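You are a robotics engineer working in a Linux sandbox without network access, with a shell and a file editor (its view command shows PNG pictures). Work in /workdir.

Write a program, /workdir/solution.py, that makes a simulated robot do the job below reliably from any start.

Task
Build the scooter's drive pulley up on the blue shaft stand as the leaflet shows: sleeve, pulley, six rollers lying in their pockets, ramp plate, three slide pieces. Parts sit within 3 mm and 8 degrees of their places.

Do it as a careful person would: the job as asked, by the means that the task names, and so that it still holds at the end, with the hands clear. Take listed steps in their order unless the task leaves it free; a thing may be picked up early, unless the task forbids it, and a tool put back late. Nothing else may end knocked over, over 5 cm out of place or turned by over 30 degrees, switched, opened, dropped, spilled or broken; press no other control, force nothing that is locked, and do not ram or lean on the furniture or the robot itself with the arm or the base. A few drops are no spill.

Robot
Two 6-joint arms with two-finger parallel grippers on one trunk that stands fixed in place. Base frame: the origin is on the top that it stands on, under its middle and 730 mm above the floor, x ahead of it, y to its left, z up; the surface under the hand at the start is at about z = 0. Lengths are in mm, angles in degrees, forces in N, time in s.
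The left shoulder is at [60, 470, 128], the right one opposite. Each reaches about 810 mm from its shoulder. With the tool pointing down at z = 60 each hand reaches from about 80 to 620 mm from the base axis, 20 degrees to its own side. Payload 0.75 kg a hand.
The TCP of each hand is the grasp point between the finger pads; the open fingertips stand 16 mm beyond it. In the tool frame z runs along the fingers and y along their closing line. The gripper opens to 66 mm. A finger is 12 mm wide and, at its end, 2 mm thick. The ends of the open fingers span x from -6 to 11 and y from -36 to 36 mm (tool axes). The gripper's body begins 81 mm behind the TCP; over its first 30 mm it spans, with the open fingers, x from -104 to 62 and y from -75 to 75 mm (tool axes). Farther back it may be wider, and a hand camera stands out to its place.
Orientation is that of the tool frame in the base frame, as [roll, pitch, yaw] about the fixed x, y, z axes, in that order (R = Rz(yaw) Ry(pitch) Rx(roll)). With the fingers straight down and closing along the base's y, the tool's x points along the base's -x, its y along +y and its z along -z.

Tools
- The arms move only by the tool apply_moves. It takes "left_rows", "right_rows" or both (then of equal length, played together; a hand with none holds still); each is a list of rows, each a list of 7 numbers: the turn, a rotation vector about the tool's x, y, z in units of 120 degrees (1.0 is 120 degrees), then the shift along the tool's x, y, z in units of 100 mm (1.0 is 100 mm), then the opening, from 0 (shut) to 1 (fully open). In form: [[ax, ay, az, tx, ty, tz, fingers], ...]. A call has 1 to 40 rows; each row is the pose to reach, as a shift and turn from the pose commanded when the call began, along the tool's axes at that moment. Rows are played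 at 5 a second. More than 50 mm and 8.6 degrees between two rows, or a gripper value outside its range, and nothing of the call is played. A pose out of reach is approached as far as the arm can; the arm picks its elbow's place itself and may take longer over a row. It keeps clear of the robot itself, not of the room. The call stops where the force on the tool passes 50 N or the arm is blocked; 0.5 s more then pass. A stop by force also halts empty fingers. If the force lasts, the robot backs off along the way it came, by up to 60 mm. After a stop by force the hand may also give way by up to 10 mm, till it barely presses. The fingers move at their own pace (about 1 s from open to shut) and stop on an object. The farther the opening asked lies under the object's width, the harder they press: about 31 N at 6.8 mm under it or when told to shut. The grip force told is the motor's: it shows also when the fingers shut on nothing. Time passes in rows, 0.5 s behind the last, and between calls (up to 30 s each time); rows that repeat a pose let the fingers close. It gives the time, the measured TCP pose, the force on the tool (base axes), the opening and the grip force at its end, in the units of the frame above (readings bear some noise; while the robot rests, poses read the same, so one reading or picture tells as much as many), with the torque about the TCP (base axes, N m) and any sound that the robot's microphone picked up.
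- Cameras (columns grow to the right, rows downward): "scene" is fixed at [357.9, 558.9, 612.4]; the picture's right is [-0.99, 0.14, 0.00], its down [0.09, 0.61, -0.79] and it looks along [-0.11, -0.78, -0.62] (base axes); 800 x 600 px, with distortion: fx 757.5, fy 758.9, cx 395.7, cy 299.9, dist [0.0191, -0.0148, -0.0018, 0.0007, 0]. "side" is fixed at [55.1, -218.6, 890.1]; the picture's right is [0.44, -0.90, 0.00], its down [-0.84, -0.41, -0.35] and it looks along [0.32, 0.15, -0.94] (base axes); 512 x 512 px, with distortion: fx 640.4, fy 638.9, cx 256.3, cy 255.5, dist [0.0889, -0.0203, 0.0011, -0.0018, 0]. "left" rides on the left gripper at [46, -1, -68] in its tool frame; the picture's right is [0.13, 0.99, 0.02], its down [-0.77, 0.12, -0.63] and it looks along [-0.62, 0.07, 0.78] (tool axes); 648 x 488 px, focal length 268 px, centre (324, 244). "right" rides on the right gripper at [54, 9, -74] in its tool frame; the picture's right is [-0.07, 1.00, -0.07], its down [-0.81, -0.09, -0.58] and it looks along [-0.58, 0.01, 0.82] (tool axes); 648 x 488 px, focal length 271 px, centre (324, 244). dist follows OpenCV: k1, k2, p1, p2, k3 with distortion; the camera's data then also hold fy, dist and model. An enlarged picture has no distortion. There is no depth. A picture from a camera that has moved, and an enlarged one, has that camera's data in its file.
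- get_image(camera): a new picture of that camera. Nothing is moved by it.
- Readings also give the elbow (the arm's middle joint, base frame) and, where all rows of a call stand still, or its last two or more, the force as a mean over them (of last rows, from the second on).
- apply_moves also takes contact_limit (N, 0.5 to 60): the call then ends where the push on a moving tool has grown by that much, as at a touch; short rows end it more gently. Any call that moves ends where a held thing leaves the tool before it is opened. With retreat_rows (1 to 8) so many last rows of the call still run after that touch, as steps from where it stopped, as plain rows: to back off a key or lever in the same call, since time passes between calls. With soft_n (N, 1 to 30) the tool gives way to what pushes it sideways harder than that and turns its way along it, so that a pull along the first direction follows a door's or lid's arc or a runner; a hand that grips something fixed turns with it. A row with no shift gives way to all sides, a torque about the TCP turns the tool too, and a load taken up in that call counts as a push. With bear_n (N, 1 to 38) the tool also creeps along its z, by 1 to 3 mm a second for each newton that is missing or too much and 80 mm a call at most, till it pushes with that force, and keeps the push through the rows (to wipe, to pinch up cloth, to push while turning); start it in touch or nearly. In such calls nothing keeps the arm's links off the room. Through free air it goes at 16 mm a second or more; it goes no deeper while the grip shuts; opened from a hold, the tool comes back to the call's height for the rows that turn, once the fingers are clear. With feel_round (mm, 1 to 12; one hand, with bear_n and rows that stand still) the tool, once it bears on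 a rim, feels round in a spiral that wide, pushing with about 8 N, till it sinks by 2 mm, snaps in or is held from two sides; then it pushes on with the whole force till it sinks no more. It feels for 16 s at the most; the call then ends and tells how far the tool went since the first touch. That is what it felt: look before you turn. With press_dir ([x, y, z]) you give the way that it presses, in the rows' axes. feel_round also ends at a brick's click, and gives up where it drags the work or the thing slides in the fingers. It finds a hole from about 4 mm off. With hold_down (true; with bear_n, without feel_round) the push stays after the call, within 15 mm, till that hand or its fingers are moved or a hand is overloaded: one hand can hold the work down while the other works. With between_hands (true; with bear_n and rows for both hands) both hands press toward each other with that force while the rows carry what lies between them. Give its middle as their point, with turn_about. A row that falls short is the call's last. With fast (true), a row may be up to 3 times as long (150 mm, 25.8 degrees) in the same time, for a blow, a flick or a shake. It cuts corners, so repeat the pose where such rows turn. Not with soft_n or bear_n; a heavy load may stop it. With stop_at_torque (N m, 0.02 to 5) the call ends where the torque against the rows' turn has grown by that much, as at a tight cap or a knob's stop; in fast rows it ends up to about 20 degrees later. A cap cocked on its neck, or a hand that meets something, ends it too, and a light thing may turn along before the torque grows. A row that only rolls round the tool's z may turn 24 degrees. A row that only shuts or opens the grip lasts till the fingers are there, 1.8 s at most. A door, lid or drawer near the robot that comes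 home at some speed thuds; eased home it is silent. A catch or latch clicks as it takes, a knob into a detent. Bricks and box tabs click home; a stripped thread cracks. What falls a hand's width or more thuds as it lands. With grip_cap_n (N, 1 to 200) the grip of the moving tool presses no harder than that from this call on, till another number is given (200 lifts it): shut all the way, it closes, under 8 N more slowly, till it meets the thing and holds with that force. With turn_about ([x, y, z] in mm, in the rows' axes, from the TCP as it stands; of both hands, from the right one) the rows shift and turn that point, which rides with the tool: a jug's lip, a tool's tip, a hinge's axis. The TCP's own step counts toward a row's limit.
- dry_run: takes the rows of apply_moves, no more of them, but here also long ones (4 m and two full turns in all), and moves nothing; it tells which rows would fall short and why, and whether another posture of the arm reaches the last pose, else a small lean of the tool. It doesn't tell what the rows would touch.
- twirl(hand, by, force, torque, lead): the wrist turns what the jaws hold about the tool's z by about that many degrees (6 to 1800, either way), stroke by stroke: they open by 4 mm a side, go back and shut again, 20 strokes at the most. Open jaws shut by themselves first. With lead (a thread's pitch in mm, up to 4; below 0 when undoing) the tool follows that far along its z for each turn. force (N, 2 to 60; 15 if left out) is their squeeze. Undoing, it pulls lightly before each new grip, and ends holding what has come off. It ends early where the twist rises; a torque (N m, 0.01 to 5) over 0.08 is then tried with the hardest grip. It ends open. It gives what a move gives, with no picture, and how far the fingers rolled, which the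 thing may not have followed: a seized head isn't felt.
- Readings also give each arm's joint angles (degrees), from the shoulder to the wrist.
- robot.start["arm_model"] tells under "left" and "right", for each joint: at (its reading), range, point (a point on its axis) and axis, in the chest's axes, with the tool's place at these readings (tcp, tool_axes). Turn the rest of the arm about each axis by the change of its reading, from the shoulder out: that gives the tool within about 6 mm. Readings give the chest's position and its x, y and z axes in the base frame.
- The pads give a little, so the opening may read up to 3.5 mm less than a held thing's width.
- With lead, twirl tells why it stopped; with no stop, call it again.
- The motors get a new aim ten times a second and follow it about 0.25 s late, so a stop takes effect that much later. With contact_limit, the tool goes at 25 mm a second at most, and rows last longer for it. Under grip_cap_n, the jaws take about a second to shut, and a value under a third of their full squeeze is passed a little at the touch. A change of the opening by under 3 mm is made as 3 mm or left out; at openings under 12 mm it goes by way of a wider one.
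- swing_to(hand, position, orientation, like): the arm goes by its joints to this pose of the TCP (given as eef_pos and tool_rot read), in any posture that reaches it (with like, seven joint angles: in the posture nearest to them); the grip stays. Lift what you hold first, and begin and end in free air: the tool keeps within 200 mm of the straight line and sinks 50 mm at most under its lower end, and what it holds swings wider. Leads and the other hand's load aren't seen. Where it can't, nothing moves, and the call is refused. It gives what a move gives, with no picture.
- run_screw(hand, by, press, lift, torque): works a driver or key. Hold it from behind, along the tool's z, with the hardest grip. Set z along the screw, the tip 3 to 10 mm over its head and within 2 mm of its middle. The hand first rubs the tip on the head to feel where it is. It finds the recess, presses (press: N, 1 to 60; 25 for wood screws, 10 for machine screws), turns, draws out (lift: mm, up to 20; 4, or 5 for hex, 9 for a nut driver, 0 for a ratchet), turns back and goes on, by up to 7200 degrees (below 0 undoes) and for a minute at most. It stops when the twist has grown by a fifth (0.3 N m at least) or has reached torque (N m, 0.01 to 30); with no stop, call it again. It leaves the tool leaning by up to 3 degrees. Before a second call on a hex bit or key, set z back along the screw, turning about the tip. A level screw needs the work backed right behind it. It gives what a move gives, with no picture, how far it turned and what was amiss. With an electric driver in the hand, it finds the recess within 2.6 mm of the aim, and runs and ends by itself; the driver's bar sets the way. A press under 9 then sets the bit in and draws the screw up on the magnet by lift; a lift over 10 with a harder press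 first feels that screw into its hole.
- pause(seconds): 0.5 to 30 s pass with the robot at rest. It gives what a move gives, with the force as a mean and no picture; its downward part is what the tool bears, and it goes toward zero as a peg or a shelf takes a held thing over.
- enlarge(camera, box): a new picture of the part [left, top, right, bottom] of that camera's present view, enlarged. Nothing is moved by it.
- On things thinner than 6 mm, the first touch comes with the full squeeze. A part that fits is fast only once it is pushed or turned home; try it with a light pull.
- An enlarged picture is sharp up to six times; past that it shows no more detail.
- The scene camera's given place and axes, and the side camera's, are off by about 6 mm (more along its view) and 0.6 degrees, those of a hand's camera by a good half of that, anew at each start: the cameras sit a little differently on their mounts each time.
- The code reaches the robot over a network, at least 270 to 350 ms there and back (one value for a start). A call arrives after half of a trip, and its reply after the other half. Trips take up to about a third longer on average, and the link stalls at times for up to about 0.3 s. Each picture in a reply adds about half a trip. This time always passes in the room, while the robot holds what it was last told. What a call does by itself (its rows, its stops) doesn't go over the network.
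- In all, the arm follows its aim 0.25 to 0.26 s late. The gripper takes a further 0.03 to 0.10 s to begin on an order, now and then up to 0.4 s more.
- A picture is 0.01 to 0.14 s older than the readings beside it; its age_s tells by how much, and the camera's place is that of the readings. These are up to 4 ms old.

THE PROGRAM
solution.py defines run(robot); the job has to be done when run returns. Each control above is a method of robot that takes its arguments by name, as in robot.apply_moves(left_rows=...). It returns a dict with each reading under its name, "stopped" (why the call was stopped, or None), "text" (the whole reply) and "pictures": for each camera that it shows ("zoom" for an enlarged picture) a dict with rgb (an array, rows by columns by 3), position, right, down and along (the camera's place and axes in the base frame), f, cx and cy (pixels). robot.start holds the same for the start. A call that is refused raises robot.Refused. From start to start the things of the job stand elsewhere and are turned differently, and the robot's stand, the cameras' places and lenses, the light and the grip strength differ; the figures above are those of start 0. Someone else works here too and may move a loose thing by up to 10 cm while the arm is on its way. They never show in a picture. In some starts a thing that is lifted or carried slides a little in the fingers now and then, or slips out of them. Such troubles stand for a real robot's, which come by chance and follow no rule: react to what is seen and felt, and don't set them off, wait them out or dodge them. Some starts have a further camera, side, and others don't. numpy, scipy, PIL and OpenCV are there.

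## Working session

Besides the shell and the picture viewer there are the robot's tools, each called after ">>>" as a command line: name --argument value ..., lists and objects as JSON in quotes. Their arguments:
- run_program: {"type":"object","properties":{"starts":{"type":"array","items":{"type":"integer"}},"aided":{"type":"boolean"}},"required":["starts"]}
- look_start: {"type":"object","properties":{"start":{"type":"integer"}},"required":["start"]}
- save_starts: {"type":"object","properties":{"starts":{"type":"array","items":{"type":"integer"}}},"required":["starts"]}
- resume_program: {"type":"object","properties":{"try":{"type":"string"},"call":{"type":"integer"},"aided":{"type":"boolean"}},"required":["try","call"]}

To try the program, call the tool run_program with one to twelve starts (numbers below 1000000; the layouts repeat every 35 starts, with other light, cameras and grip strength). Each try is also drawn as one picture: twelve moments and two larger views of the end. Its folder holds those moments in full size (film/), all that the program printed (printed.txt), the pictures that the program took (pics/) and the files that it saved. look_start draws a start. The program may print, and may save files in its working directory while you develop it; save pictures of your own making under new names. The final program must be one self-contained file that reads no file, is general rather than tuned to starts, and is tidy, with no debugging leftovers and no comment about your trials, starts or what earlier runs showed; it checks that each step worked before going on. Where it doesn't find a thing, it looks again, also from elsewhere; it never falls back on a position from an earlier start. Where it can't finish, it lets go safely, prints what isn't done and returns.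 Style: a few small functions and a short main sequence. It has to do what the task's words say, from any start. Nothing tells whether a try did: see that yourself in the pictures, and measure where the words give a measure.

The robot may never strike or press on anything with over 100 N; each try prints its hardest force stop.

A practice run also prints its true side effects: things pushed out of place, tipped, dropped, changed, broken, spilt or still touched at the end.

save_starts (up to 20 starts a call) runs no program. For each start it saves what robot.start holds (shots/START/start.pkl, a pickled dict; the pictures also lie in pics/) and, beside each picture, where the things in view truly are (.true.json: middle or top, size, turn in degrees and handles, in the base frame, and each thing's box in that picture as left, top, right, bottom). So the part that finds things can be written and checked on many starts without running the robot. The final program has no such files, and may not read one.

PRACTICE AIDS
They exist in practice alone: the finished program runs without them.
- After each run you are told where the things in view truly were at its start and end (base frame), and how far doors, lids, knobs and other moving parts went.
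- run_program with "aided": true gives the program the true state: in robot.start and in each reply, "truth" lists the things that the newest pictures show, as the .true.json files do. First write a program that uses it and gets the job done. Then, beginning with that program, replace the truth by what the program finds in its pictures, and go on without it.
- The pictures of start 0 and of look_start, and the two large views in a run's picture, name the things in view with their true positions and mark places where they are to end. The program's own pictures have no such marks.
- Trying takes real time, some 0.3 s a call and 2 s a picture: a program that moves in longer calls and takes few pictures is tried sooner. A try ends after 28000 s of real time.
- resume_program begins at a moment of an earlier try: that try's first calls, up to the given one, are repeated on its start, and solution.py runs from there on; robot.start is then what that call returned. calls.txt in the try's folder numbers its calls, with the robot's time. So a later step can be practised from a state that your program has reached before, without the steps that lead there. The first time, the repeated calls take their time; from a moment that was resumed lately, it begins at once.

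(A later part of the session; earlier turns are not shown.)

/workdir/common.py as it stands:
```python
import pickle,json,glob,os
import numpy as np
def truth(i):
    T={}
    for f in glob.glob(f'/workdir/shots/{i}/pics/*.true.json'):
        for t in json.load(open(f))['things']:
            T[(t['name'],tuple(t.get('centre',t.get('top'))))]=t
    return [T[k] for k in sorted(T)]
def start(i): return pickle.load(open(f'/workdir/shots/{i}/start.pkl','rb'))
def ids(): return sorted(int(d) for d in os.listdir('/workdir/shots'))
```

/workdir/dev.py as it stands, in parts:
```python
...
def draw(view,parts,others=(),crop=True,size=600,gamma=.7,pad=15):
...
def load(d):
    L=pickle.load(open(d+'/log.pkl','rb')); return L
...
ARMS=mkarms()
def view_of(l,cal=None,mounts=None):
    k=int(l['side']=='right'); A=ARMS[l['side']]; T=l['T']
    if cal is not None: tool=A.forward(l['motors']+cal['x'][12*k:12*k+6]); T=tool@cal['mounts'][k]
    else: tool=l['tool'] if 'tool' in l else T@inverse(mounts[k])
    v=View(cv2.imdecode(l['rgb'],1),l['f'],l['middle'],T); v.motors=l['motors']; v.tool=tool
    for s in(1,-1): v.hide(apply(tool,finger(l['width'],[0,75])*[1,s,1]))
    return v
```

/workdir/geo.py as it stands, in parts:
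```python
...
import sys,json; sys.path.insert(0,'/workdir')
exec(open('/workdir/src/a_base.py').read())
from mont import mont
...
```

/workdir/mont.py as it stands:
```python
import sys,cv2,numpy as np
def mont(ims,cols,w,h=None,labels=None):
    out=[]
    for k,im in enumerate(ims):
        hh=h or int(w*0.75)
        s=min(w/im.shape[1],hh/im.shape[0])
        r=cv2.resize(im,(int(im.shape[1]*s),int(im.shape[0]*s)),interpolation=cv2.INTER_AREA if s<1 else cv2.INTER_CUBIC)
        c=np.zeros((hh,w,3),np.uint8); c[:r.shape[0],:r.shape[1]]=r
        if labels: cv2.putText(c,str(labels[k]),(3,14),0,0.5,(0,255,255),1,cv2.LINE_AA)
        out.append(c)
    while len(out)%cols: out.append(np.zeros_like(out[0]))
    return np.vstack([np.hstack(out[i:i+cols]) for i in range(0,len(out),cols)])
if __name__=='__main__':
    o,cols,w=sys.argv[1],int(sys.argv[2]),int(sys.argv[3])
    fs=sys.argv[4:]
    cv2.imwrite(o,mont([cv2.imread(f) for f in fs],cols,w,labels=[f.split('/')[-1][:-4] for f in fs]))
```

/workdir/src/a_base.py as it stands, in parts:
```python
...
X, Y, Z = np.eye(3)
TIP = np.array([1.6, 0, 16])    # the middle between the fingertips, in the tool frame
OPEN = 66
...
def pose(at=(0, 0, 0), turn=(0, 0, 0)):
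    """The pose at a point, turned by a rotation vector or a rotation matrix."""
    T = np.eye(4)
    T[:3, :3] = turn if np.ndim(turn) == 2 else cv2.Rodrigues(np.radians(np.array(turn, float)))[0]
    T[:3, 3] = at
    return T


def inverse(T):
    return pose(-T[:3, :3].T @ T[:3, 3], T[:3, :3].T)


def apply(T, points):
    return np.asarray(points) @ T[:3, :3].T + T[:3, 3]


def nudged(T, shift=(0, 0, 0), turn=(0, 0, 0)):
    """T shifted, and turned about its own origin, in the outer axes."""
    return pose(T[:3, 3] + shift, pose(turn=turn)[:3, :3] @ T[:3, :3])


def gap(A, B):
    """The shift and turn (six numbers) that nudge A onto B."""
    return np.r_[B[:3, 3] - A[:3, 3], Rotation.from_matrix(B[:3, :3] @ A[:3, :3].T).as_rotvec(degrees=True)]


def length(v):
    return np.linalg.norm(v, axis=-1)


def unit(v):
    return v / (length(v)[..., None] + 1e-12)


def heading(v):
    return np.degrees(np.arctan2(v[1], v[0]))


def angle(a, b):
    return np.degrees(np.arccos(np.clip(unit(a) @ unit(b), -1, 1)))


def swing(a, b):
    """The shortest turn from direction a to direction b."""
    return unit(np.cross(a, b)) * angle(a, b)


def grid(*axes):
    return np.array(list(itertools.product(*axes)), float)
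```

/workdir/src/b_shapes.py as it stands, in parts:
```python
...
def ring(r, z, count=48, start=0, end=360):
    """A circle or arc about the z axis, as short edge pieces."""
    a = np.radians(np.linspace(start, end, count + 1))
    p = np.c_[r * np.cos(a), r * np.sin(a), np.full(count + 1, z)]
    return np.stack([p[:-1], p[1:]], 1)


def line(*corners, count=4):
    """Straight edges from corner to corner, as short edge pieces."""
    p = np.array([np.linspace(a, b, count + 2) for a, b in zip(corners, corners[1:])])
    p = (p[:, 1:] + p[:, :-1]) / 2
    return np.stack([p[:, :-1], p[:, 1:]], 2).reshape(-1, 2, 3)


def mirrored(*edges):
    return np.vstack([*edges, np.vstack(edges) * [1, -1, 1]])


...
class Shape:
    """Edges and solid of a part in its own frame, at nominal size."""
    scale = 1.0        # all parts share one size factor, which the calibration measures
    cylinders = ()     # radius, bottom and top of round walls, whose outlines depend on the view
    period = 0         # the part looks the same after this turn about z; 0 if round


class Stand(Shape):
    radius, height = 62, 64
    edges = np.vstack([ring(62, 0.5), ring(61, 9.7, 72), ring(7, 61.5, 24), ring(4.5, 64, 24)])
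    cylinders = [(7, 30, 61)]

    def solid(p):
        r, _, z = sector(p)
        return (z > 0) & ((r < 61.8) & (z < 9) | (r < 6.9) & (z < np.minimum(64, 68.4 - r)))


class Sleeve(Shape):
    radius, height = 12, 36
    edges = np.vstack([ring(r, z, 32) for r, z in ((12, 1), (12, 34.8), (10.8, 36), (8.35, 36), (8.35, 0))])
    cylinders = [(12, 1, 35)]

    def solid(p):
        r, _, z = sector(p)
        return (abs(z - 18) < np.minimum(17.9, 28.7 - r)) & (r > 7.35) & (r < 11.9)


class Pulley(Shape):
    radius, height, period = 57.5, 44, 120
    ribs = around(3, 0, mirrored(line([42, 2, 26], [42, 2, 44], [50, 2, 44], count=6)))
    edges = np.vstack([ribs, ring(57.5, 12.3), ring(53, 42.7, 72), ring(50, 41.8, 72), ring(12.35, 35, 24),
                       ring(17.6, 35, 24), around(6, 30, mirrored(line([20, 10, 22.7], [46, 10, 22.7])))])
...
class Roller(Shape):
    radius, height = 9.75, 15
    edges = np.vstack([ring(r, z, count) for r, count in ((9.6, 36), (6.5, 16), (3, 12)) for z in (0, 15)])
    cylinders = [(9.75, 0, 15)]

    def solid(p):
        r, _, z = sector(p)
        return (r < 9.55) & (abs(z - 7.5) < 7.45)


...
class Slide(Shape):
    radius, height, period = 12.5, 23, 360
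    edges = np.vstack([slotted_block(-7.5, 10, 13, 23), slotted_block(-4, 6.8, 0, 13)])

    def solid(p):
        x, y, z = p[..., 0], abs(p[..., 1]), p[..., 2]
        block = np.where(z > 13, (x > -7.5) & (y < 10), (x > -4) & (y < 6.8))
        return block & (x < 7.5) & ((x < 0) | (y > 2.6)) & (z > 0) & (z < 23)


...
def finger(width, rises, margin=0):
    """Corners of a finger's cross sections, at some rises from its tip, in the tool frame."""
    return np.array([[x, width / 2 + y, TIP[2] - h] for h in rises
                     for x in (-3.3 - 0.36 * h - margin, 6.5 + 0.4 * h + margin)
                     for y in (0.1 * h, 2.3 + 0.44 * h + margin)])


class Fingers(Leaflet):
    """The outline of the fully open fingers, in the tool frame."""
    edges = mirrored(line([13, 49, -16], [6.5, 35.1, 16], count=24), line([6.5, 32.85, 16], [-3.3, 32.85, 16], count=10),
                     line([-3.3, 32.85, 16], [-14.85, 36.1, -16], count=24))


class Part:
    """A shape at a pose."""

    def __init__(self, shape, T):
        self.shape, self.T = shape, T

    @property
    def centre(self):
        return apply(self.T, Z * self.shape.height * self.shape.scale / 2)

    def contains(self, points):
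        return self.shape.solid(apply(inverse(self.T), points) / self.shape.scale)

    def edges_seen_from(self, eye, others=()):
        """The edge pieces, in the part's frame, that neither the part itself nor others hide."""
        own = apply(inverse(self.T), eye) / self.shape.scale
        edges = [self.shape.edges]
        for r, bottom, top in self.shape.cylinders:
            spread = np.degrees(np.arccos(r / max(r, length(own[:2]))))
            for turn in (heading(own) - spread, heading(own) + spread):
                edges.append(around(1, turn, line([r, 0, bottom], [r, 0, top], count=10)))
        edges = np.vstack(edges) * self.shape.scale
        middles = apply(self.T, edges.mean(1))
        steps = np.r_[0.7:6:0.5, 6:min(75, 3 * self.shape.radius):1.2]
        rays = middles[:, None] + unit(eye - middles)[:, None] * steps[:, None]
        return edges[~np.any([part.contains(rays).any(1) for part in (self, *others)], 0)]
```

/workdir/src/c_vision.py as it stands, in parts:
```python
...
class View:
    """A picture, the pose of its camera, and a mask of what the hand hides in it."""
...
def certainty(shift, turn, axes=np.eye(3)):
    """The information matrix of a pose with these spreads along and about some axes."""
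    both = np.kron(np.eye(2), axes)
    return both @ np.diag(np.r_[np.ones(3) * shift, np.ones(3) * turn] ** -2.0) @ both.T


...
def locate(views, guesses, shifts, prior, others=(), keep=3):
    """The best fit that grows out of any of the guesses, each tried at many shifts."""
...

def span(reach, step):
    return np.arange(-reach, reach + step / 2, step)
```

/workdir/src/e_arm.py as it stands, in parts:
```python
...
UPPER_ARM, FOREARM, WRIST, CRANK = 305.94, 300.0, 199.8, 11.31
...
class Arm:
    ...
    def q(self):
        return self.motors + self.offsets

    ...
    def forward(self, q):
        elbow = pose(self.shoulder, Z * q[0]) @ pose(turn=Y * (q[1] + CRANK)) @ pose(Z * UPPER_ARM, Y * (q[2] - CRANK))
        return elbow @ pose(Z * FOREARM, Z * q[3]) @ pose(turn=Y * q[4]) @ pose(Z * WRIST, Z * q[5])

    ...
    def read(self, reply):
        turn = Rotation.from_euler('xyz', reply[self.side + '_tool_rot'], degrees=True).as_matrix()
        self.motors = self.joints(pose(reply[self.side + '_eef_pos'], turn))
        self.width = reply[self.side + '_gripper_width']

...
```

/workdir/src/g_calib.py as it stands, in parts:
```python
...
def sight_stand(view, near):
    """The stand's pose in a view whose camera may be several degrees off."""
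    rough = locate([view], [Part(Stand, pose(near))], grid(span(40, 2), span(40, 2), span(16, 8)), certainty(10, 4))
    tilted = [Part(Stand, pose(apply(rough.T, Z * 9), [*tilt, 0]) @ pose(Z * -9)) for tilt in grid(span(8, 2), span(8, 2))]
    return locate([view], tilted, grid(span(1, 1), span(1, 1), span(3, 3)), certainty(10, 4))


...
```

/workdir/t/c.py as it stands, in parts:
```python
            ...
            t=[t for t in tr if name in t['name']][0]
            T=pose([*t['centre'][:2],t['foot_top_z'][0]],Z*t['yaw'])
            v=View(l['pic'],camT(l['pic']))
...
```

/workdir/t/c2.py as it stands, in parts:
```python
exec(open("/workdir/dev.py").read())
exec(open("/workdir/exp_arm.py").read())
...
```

View /workdir/v/a.png

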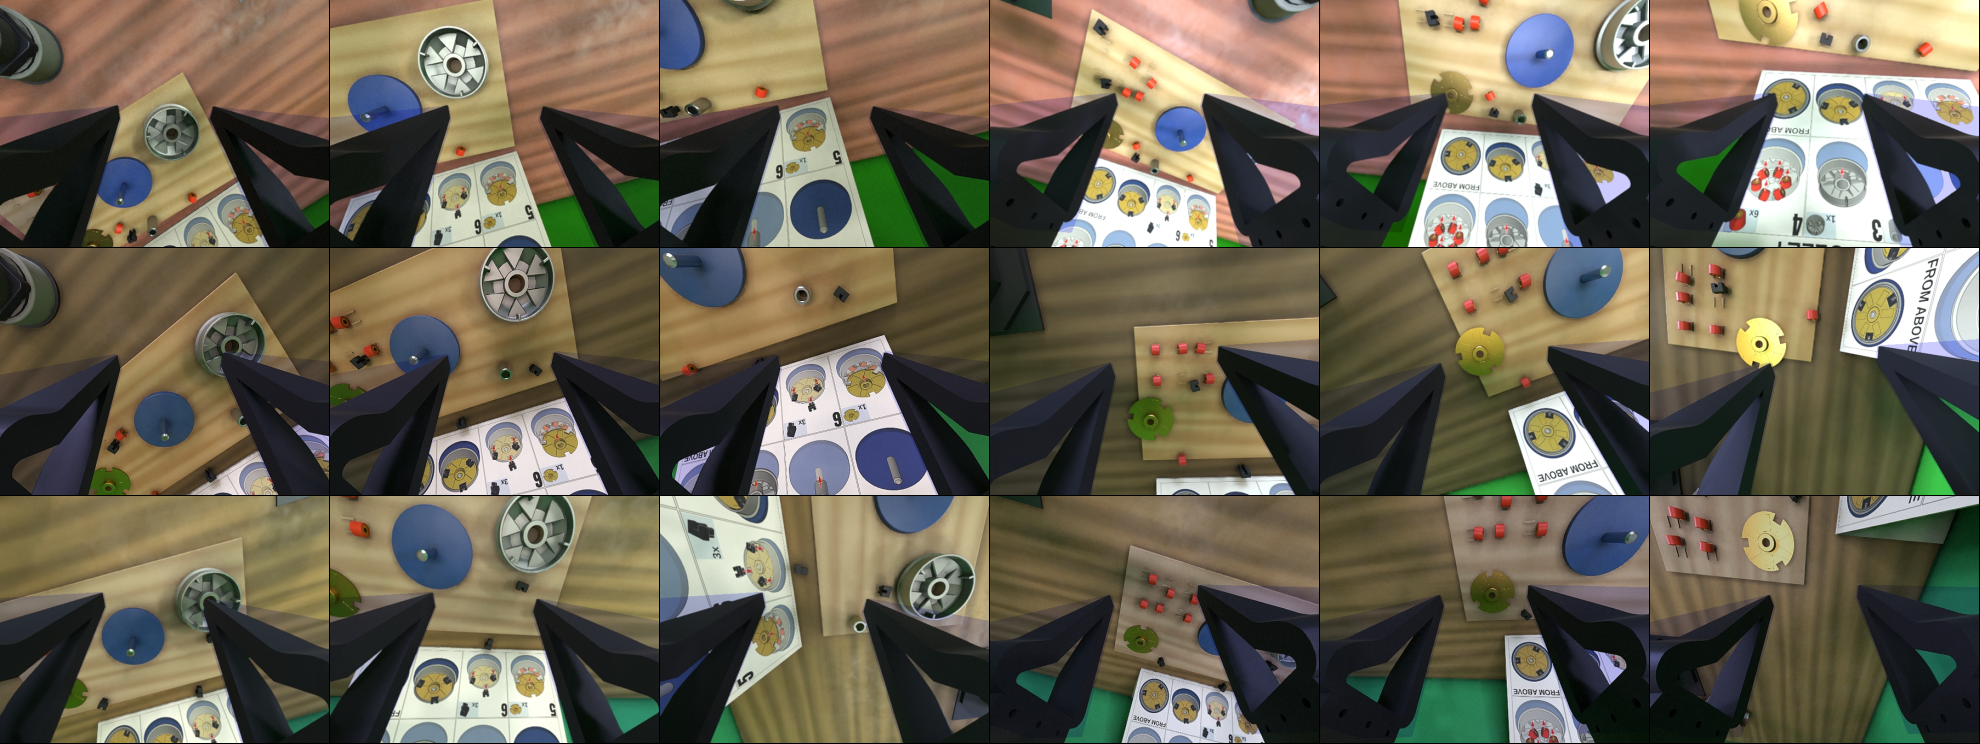

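View /workdir/v/b.png

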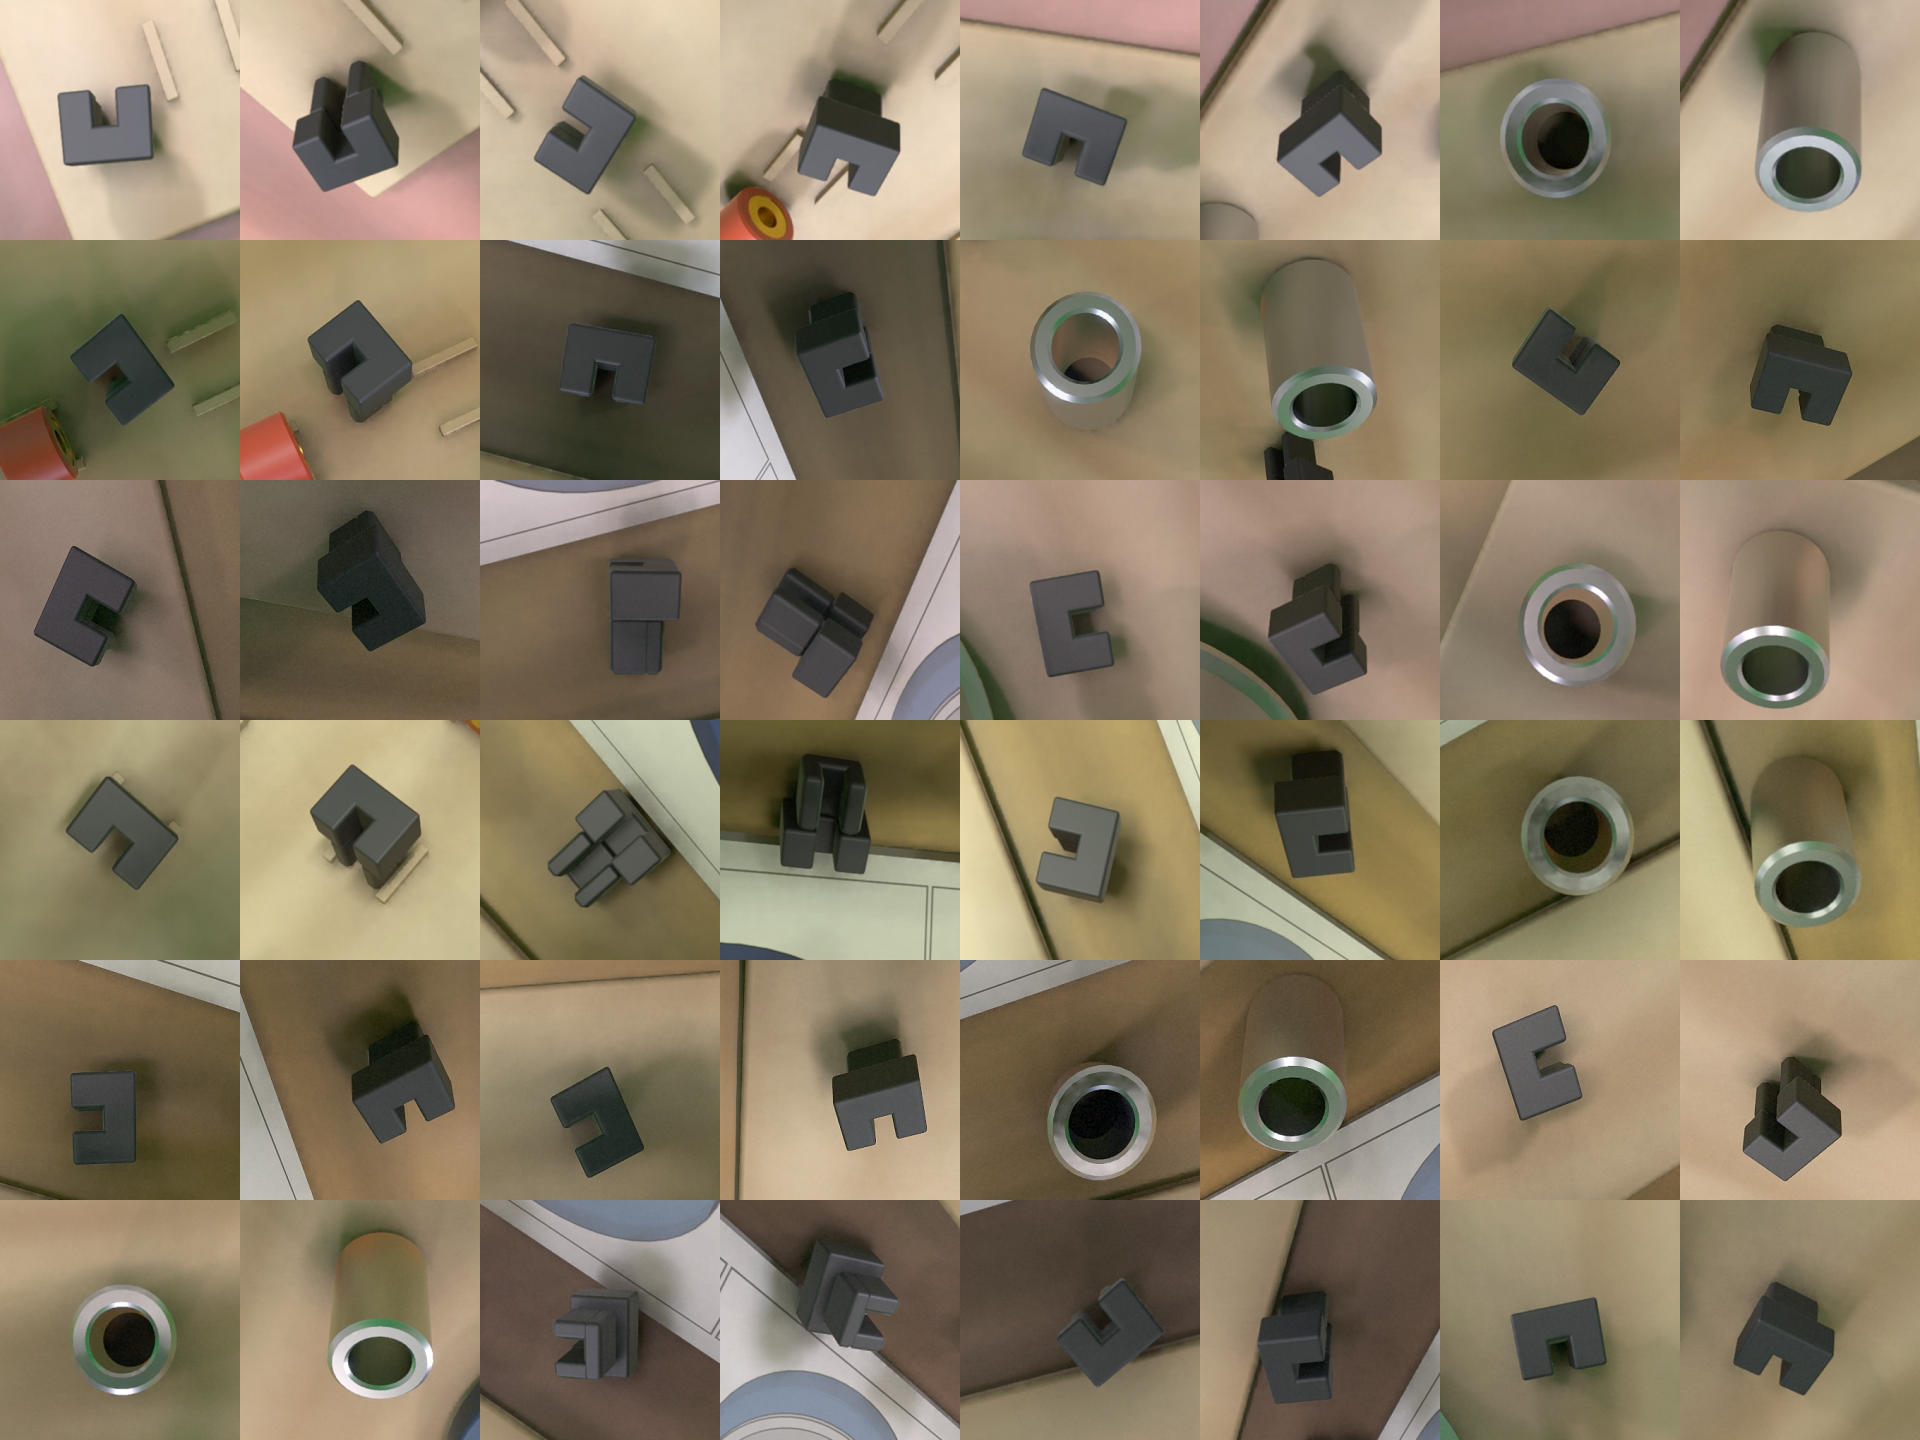

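```bash
cd /workdir && cat > t/c3.py <<'E'
exec(open("/workdir/dev.py").read())
import os
if not os.path.exists('/tmp/cal3.pkl') or len(sys.argv)>1:
  D=[]
  for d in sorted(glob.glob('runs/012*')):
    L=load(d); tr=L[0]['truth']; get=lambda n:[t for t in tr if n in t['name']][0]; t=get('stand'); near=np.array([*t['centre'][:2],0]); e=dict(true=np.r_[get('board')['size'][0]/5-100,near[:2],t['foot_top_z'][0]],mounts=L[0]['mounts'],S=[],F=[])
    for k,side in enumerate(('left','right')):
        V=[view_of(l,None,e['mounts']) for l in L if l['tag']=='cal' and l['side']==side]
        e['S'].append([(v.motors,inverse(v.T)@sight_stand(v,near).T) for v in V]); v=V[0]
        v=View(np.mean([v.rgb for v in V],0),v.f,v.middle,e['mounts'][k])
        f=locate([v],[Part(Fingers,np.eye(4))],grid(span(10,1),span(10,1),span(10,2)),certainty(10,.4)); e['F'].append(apply(inverse(v.T)@f.T,TIP))
    D.append(e)
  pickle.dump(D,open('/tmp/cal3.pkl','wb'))
D=pickle.load(open('/tmp/cal3.pkl','rb'))
def droop(q,g):
    a=np.sin(np.radians([q[1]+CRANK,q[1]+q[2],q[1]+q[2]+q[4]])); return np.array([0,g[0]*(a[0]+.6*a[1]+.15*a[2]),g[1]*(a[1]+.25*a[2]),0,g[2]*a[2],0])
def mis(e,x,g):
    terms=[x[24:25]/5]
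    for k,(arm,own) in enumerate(zip(ARMS.values(),x[:24].reshape(2,12))):
        mount=nudged(e['mounts'][k],own[6:9],own[9:])
        terms+=[own/np.r_[1.5,1.5,1.5,3,3,3,4,4,4,.35,.35,.35],(apply(mount,e['F'][k])-TIP-g[3:6])/.3]
        for m,seen in e['S'][k]:
            T=arm.forward(m+own[:6]+droop(m,g)-droop(np.array([0,30,60,0,90,0]),g))@mount@pose(seen[:3,3]*(1+x[24]/100),seen[:3,:3])
            terms+=[(apply(T,Z*10)-Z*10-x[25:])/[.4,.4,.6],T[:2,2]/.006]
    return np.concatenate(terms)
def ev(g,tie=False):
    out=[];c=0;P=[]
    for e in D:
        r=least_squares(lambda x:np.r_[mis(e,x,g),tie*(x[24:]-e['true'])/[.2,.4,.4,.4]],np.r_[np.zeros(24),e['true']],max_nfev=4); out.append(r.x[24:]-e['true']); c+=r.cost; P.append(r.x[:24].reshape(2,12))
    print(g,tie,round(c),np.mean(out,0),np.std(out,0)); return np.vstack(P)
for g in ([0,0,0,0,0,0],[1,0,0,0,0,0],[-1,0,0,0,0,0],[0,1,0,0,0,0],[0,0,1,0,0,0],[0,0,0,.5,0,0],[0,0,0,0,0,1]): ev(np.array(g))
print(ev(np.zeros(6),True))
E
time python3 t/c3.py
```

```text
[0 0 0 0 0 0] False 300 [ 0.35 -4.48 -0.74 -1.44] [0.4  3.8  1.46 1.29]
[1 0 0 0 0 0] False 438 [  0.48 -12.41  -0.7    2.09] [0.8  3.52 1.41 3.77]
[-1  0  0  0  0  0] False 428 [ 0.31  3.03 -0.78 -5.53] [1.06 4.41 1.6  3.74]
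[0 1 0 0 0 0] False 308 [ 0.44 -4.32 -0.72 -1.88] [0.45 3.59 1.49 1.1 ]
[0 0 1 0 0 0] False 389 [ 1.85  1.04 -0.44 -7.73] [0.77 4.47 1.18 1.62]
[0.  0.  0.  0.5 0.  0. ] False 266 [ 0.56 -4.16 -0.7  -1.5 ] [0.33 3.5  1.44 1.4 ]
[0 0 0 0 0 1] False 281 [-0.01 -4.29 -0.72 -1.42] [0.32 3.6  1.44 1.31]
[0. 0. 0. 0. 0. 0.] True 423 [ 0.08 -0.62 -0.11 -0.03] [0.13 0.64 0.68 0.19]
[[ 0.13  0.61 -0.56  0.85  1.69 -0.07 -3.68 -1.14  0.27  0.18  0.32  0.  ]
 [-1.31  0.19 -0.77  2.84  2.01  0.79  4.47 -1.49 -3.27 -0.01  0.75  0.02]
 [ 0.07  0.69 -0.61 -0.41  0.27  1.64  4.03 -3.2  -1.72 -0.2   0.45  0.03]
 [-0.59  0.51 -0.32  0.86  0.95 -2.89 -0.45  0.38 -2.68  0.08  0.53 -0.04]
 [-1.57  0.04  0.3   2.91 -1.52 -0.46 -0.36  2.1   1.9  -0.27  0.11 -0.02]
 [ 1.23  1.54 -1.83 -3.53  1.85  1.32  4.71 -2.7  -4.9  -0.46  0.17  0.04]
 [ 0.33 -0.05  0.38 -2.09 -1.14  0.23 -2.64 -0.47  4.15  0.09  0.68  0.01]
 [ 1.78  0.52  0.38 -4.81 -1.59 -2.67  1.3  -2.17 -5.73  0.02 -0.21 -0.02]
 [-1.42  0.3   0.08  4.45  0.02  1.55 -0.42 -0.25 -2.26  0.06  0.15  0.02]
 [ 0.57  1.04 -1.08 -2.38  1.68  1.73 -1.22 -2.22  1.59  0.09 -0.26  0.04]
 [-1.01  0.27 -0.06  0.93 -1.82 -1.25 -0.25 -1.36  1.22 -0.29  0.46 -0.01]
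 [-1.17  0.64 -0.76  1.04  2.75  2.31 -1.32 -4.03 -3.38  0.08  0.37  0.07]]
real	0m49.711s
user	0m49.684s
sys	0m0.499s
```

```bash
cd /workdir && python3 - <<'E'
s=open('src/a_base.py').read()
s=s.replace("[1.6, 0, 16])    #","[2.3, 0, 16.8])    #")
s=s.replace("    return unit(np.cross(a, b)) * angle(a, b)","    return unit(np.cross(a, b) + 1e-9 * X) * angle(a, b)")
s+='''

def span(reach, step):
    return np.arange(-reach, reach + step / 2, step)
'''
open('src/a_base.py','w').write(s)
s=open('src/c_vision.py').read()
s=s[:s.index("\n\ndef span")]
open('src/c_vision.py','w').write(s)
s=open('src/b_shapes.py').read()
s=s.replace("(-3.3 - 0.36 * h - margin, 6.5 + 0.4 * h + margin)","(-2.6 - 0.36 * h - margin, 7.2 + 0.33 * h + margin)")
a=s.index("    edges = mirrored(line([13, 49"); b=s.index("class Part:")
s=s[:a]+'''    edges = mirrored(line([13.7, 49, -15.2], [7.2, 35.1, 16.8], count=24),
                     line([7.2, 32.85, 16.8], [-2.6, 32.85, 16.8], [-14.15, 36.1, -15.2], count=16))


'''+s[b:]
s=s.replace('''0 if round
''','''0 if round
    two_ended = False  # it also looks the same upside down
    rests = (Z,)       # what points up when it lies on the bench, the usual way first

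    @classmethod
    def turned(cls, T, turn):
        """A pose turned about the part's centre, in the part's axes."""
        centre = Z * cls.height * cls.scale / 2
        return T @ pose(centre, turn) @ pose(-centre)

    @classmethod
    def alike(cls, T):
        """The poses in which the part looks as it does at T."""
        ends = [T, cls.turned(T, X * 180)][:1 + cls.two_ended]
        return [end @ pose(turn=Z * yaw) for end in ends for yaw in range(0, 360, cls.period or 15)]

    @classmethod
    def lying(cls, spot, rests=None, step=15):
        """The part in all the ways in which it can rest over a spot."""
        parts = []
        for up in rests or cls.rests:
            turn = (cls.period or 1) if abs(up[2]) == 1 else 180 if cls.two_ended else 360
            for yaw in np.arange(0, turn, step):
                T = pose(turn=Z * yaw) @ pose(turn=swing(up, Z)) @ pose(-Z * cls.height * cls.scale / 2)
                parts.append(Part(cls, nudged(T, spot - Z * Part(cls, T).outline()[:, 2].min())))
        return parts
''')
s=s.replace("    radius, height = 12, 36\n","    radius, height, two_ended, rests = 12, 36, True, (Z, X)\n")
s=s.replace("(8.35, 36), (8.35, 0))])","(8.35, 36), (8.35, 0))])").replace("edges = np.vstack([ring(r, z, 32) for r, z in ((12, 1), (12, 34.8), (10.8, 36), (8.35, 36), (8.35, 0))])","edges = np.vstack([ring(r, 18 + end * z, 32) for r, z in ((12, 16.8), (8.35, 18), (7.35, 17)) for end in (1, -1)])")
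s=s.replace("    radius, height = 9.75, 15\n","    radius, height, two_ended, rests = 9.75, 15, True, (X, Z)\n")
s=s.replace("    radius, height, period = 12.5, 23, 360\n","    radius, height, period = 12.5, 23, 360\n    rests = (Z, -Z, -X, unit(8 * X + Z), unit(8 * Y + Z), unit(Z - 8 * Y))\n")
s=s.replace('''    def contains(self''','''    def outline(self):
        return apply(self.T, self.shape.edges.mean(1) * self.shape.scale)

    def misfit(self, T):
        """How far, in mm and degrees, the part is from lying at a pose."""
        tilt = angle(self.T[:3, 2], T[:3, 2])
        if self.shape.period:
            tilt = min(length(gap(self.T, same)[3:]) for same in self.shape.alike(T))
        return length(self.centre - Part(self.shape, T).centre), min(tilt, 180 - tilt) if self.shape.two_ended else tilt

    def contains(self''')
open('src/b_shapes.py','w').write(s)
E
cat > t/d1.py <<'E'
exec(open("/workdir/dev.py").read())
SH={'black':Slide,'steel':Sleeve,'drive':Pulley,'gold':Plate,'red':Roller}
ims=[]
for d in sorted(glob.glob('runs/012*')):
    L=load(d); cal=[l for l in L if l['tag']=='calib'][0]; Shape.scale=[t for t in L[0]['truth'] if 'board' in t['name']][0]['size'][0]/500; lev=cal['x'][27]
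    for k,g in itertools.groupby([l for l in L if 'true' in l],key=lambda l:l['true']['centre']):
        g=list(g); t=g[0]['true']; sh=SH[t['name'].split()[0]]; V=[view_of(l,cal) for l in g]; t0=time.time()
        G=sh.lying(np.r_[t['centre'][:2],lev],step=15 if sh.radius<20 else 5)
        f=locate(V[:1],G,grid(span(12,1.5),span(12,1.5),[0,-8]),certainty(6,5),keep=6); t1=time.time()-t0
        s=f'{d[-2:]} {sh.__name__} {t1:.1f}s {f.score:.2f} {f.centre-t["centre"]} tilt {angle(f.T[:3,2],Z):.0f}/{t["tilt"]}'
        if len(V)>1:
            f2=locate(V,sh.lying(np.r_[f.centre[:2],lev]),grid(span(3,1.5),span(3,1.5),np.arange(-10,5,2)),certainty(6,8),keep=6)
            a,b=[locate([v],[f2],grid([0],[0],[0]),certainty(6,1)) for v in V]
            s+=f' | {f2.score:.2f} {f2.centre-t["centre"]} tilt {angle(f2.T[:3,2],Z):.0f} dz {(a.centre-f2.centre)[2]:.1f} {(b.centre-f2.centre)[2]:.1f}'
            if sh is Slide: s+=f' yaw {(heading(f2.T[:3,0])-t["yaw"]+180)%360-180:.0f}'
            ims.append(draw(V[1],[f2],size=240))
        print(s)
cv2.imwrite('v/a.png',mont(ims,9,220,220))
E
python3 t/d1.py | sort -k2,2 -s
```

```text
35 Plate 0.8s 0.65 [-3.62  1.31  1.34] tilt 3/0
51 Plate 0.7s 0.93 [-1.62 -0.89 -1.63] tilt 0/0
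57 Plate 0.7s 0.91 [-6.44 -0.47 -1.38] tilt 0/0
59 Plate 0.8s 0.93 [ 0.05 -3.71 -6.61] tilt 1/0
61 Plate 0.7s 0.83 [-8.37  0.41 -1.93] tilt 0/0
62 Plate 0.9s 0.90 [-4.54 -1.65 -2.55] tilt 0/0
35 Pulley 1.3s 0.63 [ -2.92   2.57 -19.12] tilt 0/0
51 Pulley 1.2s 0.57 [  0.63  -0.98 -13.1 ] tilt 2/0
57 Pulley 1.2s 0.57 [ -5.92  -2.08 -11.17] tilt 1/0
59 Pulley 1.2s 0.54 [  1.23  -3.02 -14.43] tilt 2/0
61 Pulley 1.4s 0.58 [-9.43  0.51 -9.72] tilt 4/0
62 Pulley 1.3s 0.54 [ -0.39  -1.19 -13.35] tilt 4/0
35 Roller 0.2s 0.84 [-4.26  1.79 -3.35] tilt 90/90 | 0.63 [-2.97  1.6   0.02] tilt 91 dz -2.8 -2.3
35 Roller 0.2s 0.82 [-4.31  1.64 -3.67] tilt 91/90 | 0.65 [-3.03  1.37  0.08] tilt 91 dz -3.3 -1.0
51 Roller 0.2s 0.70 [-1.7  -1.35 -3.58] tilt 90/90 | 0.64 [-0.93 -1.17 -1.16] tilt 91 dz -2.0 -3.0
51 Roller 0.2s 0.72 [-1.8   0.23 -2.72] tilt 91/90 | 0.60 [-0.82  0.35 -1.01] tilt 91 dz -1.0 -0.5
57 Roller 0.2s 0.80 [-6.38 -1.93  0.33] tilt 91/90 | 0.62 [-5.99 -1.95  1.85] tilt 91 dz -1.4 -2.4
57 Roller 0.2s 0.86 [-6.6  -1.88 -0.99] tilt 91/90 | 0.44 [-7.47 -1.74  2.29] tilt 91 dz -3.3 -3.9
59 Roller 0.2s 0.80 [-0.39 -3.41 -4.48] tilt 90/90 | 0.77 [-0.33 -3.22 -4.67] tilt 91 dz 0.7 -1.3
59 Roller 0.3s 0.63 [ -0.13  -1.82 -10.25] tilt 87/90 | 0.62 [-0.73 -3.22 -4.82] tilt 90 dz 0.0 -1.3
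61 Roller 0.2s 0.78 [-8.11  0.49 -0.3 ] tilt 89/90 | 0.69 [-7.69  0.62  1.29] tilt 88 dz -0.1 1.2
61 Roller 0.2s 0.79 [-8.6   0.54 -0.89] tilt 90/90 | 0.75 [-8.59  0.78 -0.7 ] tilt 91 dz 0.7 -1.5
62 Roller 0.3s 0.77 [ -6.35   1.06 -11.  ] tilt 92/90 | 0.62 [-4.66 -0.23 -2.07] tilt 92 dz 0.5 -0.8
62 Roller 0.3s 0.77 [-5.48  0.06 -3.25] tilt 90/90 | 0.69 [-4.9   0.28 -2.82] tilt 92 dz 0.7 -0.9
35 Sleeve 0.2s 0.67 [ -2.96   2.27 -14.66] tilt 1/0 | 0.66 [-3.71  1.57 -3.79] tilt 2 dz -2.7 -1.5
51 Sleeve 0.3s 0.80 [ 0.08 -1.8  -3.32] tilt 0/0 | 0.48 [-0.07 -2.61 -1.04] tilt 2 dz -2.3 -1.1
57 Sleeve 0.2s 0.65 [-3.49 -5.97 -6.85] tilt 1/0 | 0.64 [-3.94 -5.5   1.02] tilt 1 dz -2.3 -1.8
59 Sleeve 0.2s 0.88 [-0.08 -3.78 -5.35] tilt 0/0 | 0.79 [ 0.01 -3.79 -4.73] tilt 0 dz -0.5 -0.4
61 Sleeve 0.2s 0.84 [-8.53 -2.02 -0.61] tilt 0/0 | 0.56 [-8.34 -1.81  2.5 ] tilt 2 dz -3.1 -1.8
62 Sleeve 0.2s 0.64 [ -4.2   -0.24 -12.55] tilt 1/0 | 0.60 [-4.58 -0.59 -4.04] tilt 1 dz -5.0 0.2
35 Slide 1.7s 0.72 [-3.94  0.23 -8.51] tilt 2/0 | 0.54 [-3.93 -0.04 -3.19] tilt 2 dz 0.5 -3.8 yaw -1
35 Slide 1.7s 0.76 [-4.97  0.35 -7.7 ] tilt 2/0 | 0.63 [-3.43  0.21 -0.21] tilt 4 dz -3.3 -3.4 yaw 0
35 Slide 1.6s 0.79 [-3.96  1.13 -6.47] tilt 1/0 | 0.63 [-3.8   1.53 -2.95] tilt 2 dz -2.2 -3.0 yaw -1
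51 Slide 1.6s 0.69 [-2.07  0.31 -2.87] tilt 2/0 | 0.60 [-1.9   0.11 -2.26] tilt 2 dz -1.2 -2.3 yaw -0
51 Slide 1.6s 0.68 [-0.45 -1.74 -4.05] tilt 3/0 | 0.54 [-0.46 -1.98 -2.23] tilt 2 dz -1.3 -4.3 yaw -3
51 Slide 1.6s 0.76 [-0.92 -1.04 -4.89] tilt 1/0 | 0.49 [-0.28 -0.64  1.5 ] tilt 2 dz -5.6 -5.9 yaw 1
57 Slide 1.6s 0.38 [  9.34 -13.49  -9.24] tilt 86/0 | 0.21 [  8.8  -14.19  -1.52] tilt 85 dz 0.6 -0.3 yaw -132
57 Slide 1.5s 0.72 [-7.7  -7.84 -1.38] tilt 83/75 | 0.56 [-5.01 -8.61  1.77] tilt 75 dz -3.8 -4.4 yaw -2
57 Slide 1.4s 0.83 [-4.39 -3.64 -6.5 ] tilt 1/0 | 0.61 [-4.52 -3.67  1.02] tilt 1 dz 0.6 -4.3 yaw -4
59 Slide 1.7s 0.80 [-0.11 -1.54 -8.24] tilt 0/0 | 0.50 [-0.52 -2.95 -2.04] tilt 3 dz -0.7 -4.5 yaw -1
59 Slide 1.6s 0.58 [ 1.22 -4.31 -1.8 ] tilt 86/75 | 0.72 [-0.49 -2.57 -7.56] tilt 76 dz -1.7 -1.7 yaw -1
59 Slide 1.7s 0.48 [-1.74  0.07 -7.86] tilt 84/0 | 0.76 [-0.93 -2.19 -7.46] tilt 1 dz -0.1 0.3 yaw 1
61 Slide 1.6s 0.55 [-9.18  1.17 -1.98] tilt 1/0 | 0.61 [-8.97  1.28 -0.88] tilt 1 dz -1.8 -2.8 yaw -2
61 Slide 1.6s 0.88 [-9.05 -0.04 -2.31] tilt 5/0 | 0.75 [-9.11  0.22 -0.66] tilt 4 dz -1.5 -1.6 yaw 1
61 Slide 1.6s 0.69 [-6.14 -2.29 -1.79] tilt 2/0 | 0.43 [-7.07 -2.19  1.91] tilt 5 dz -3.8 -4.0 yaw 177
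62 Slide 1.8s 0.29 [-3.27 -2.84 -7.62] tilt 85/153 | 0.26 [-2.84 -1.34 -5.84] tilt 81 dz 1.1 -2.1 yaw -77
62 Slide 1.8s 0.46 [-3.55 -6.04  8.57] tilt 176/0 | 0.41 [-3.09 -6.51  1.29] tilt 2 dz -4.6 -4.5 yaw -2
62 Slide 1.7s 0.56 [ -2.65  -7.1  -11.17] tilt 85/0 | 0.60 [-0.06 -4.86 -1.1 ] tilt 3 dz -2.7 -2.7 yaw -1
```

View /workdir/v/a.png

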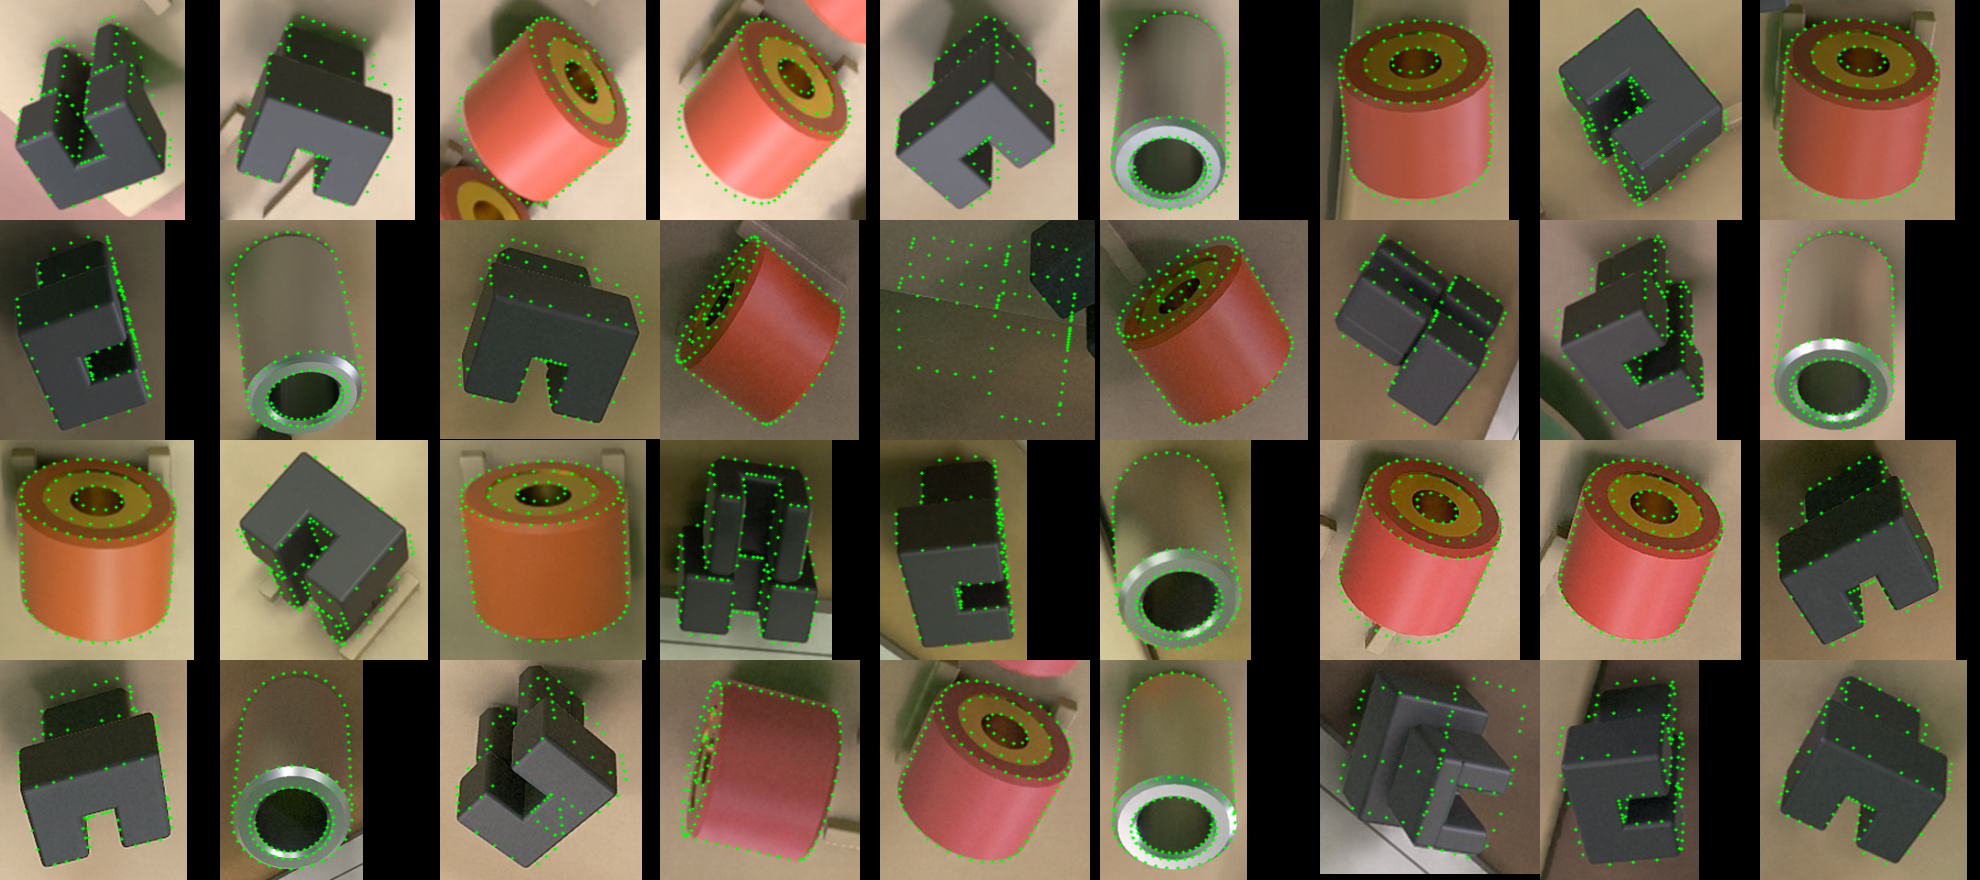

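```bash
cd /workdir && python3 - <<'E'
exec(open("/workdir/dev.py").read())
ims=[]
for d in sorted(glob.glob('runs/012*')):
    L=load(d); cal=[l for l in L if l['tag']=='calib'][0]
    for l in L:
        if 'slide' in l['tag'] and l['true']['tilt']>10: ims.append(draw(view_of(l,cal),[],size=648,gamma=.55)[120:360,204:464])
cv2.imwrite('v/b.png',mont(ims,3,520,480))
E
```

```text
(no output)
```

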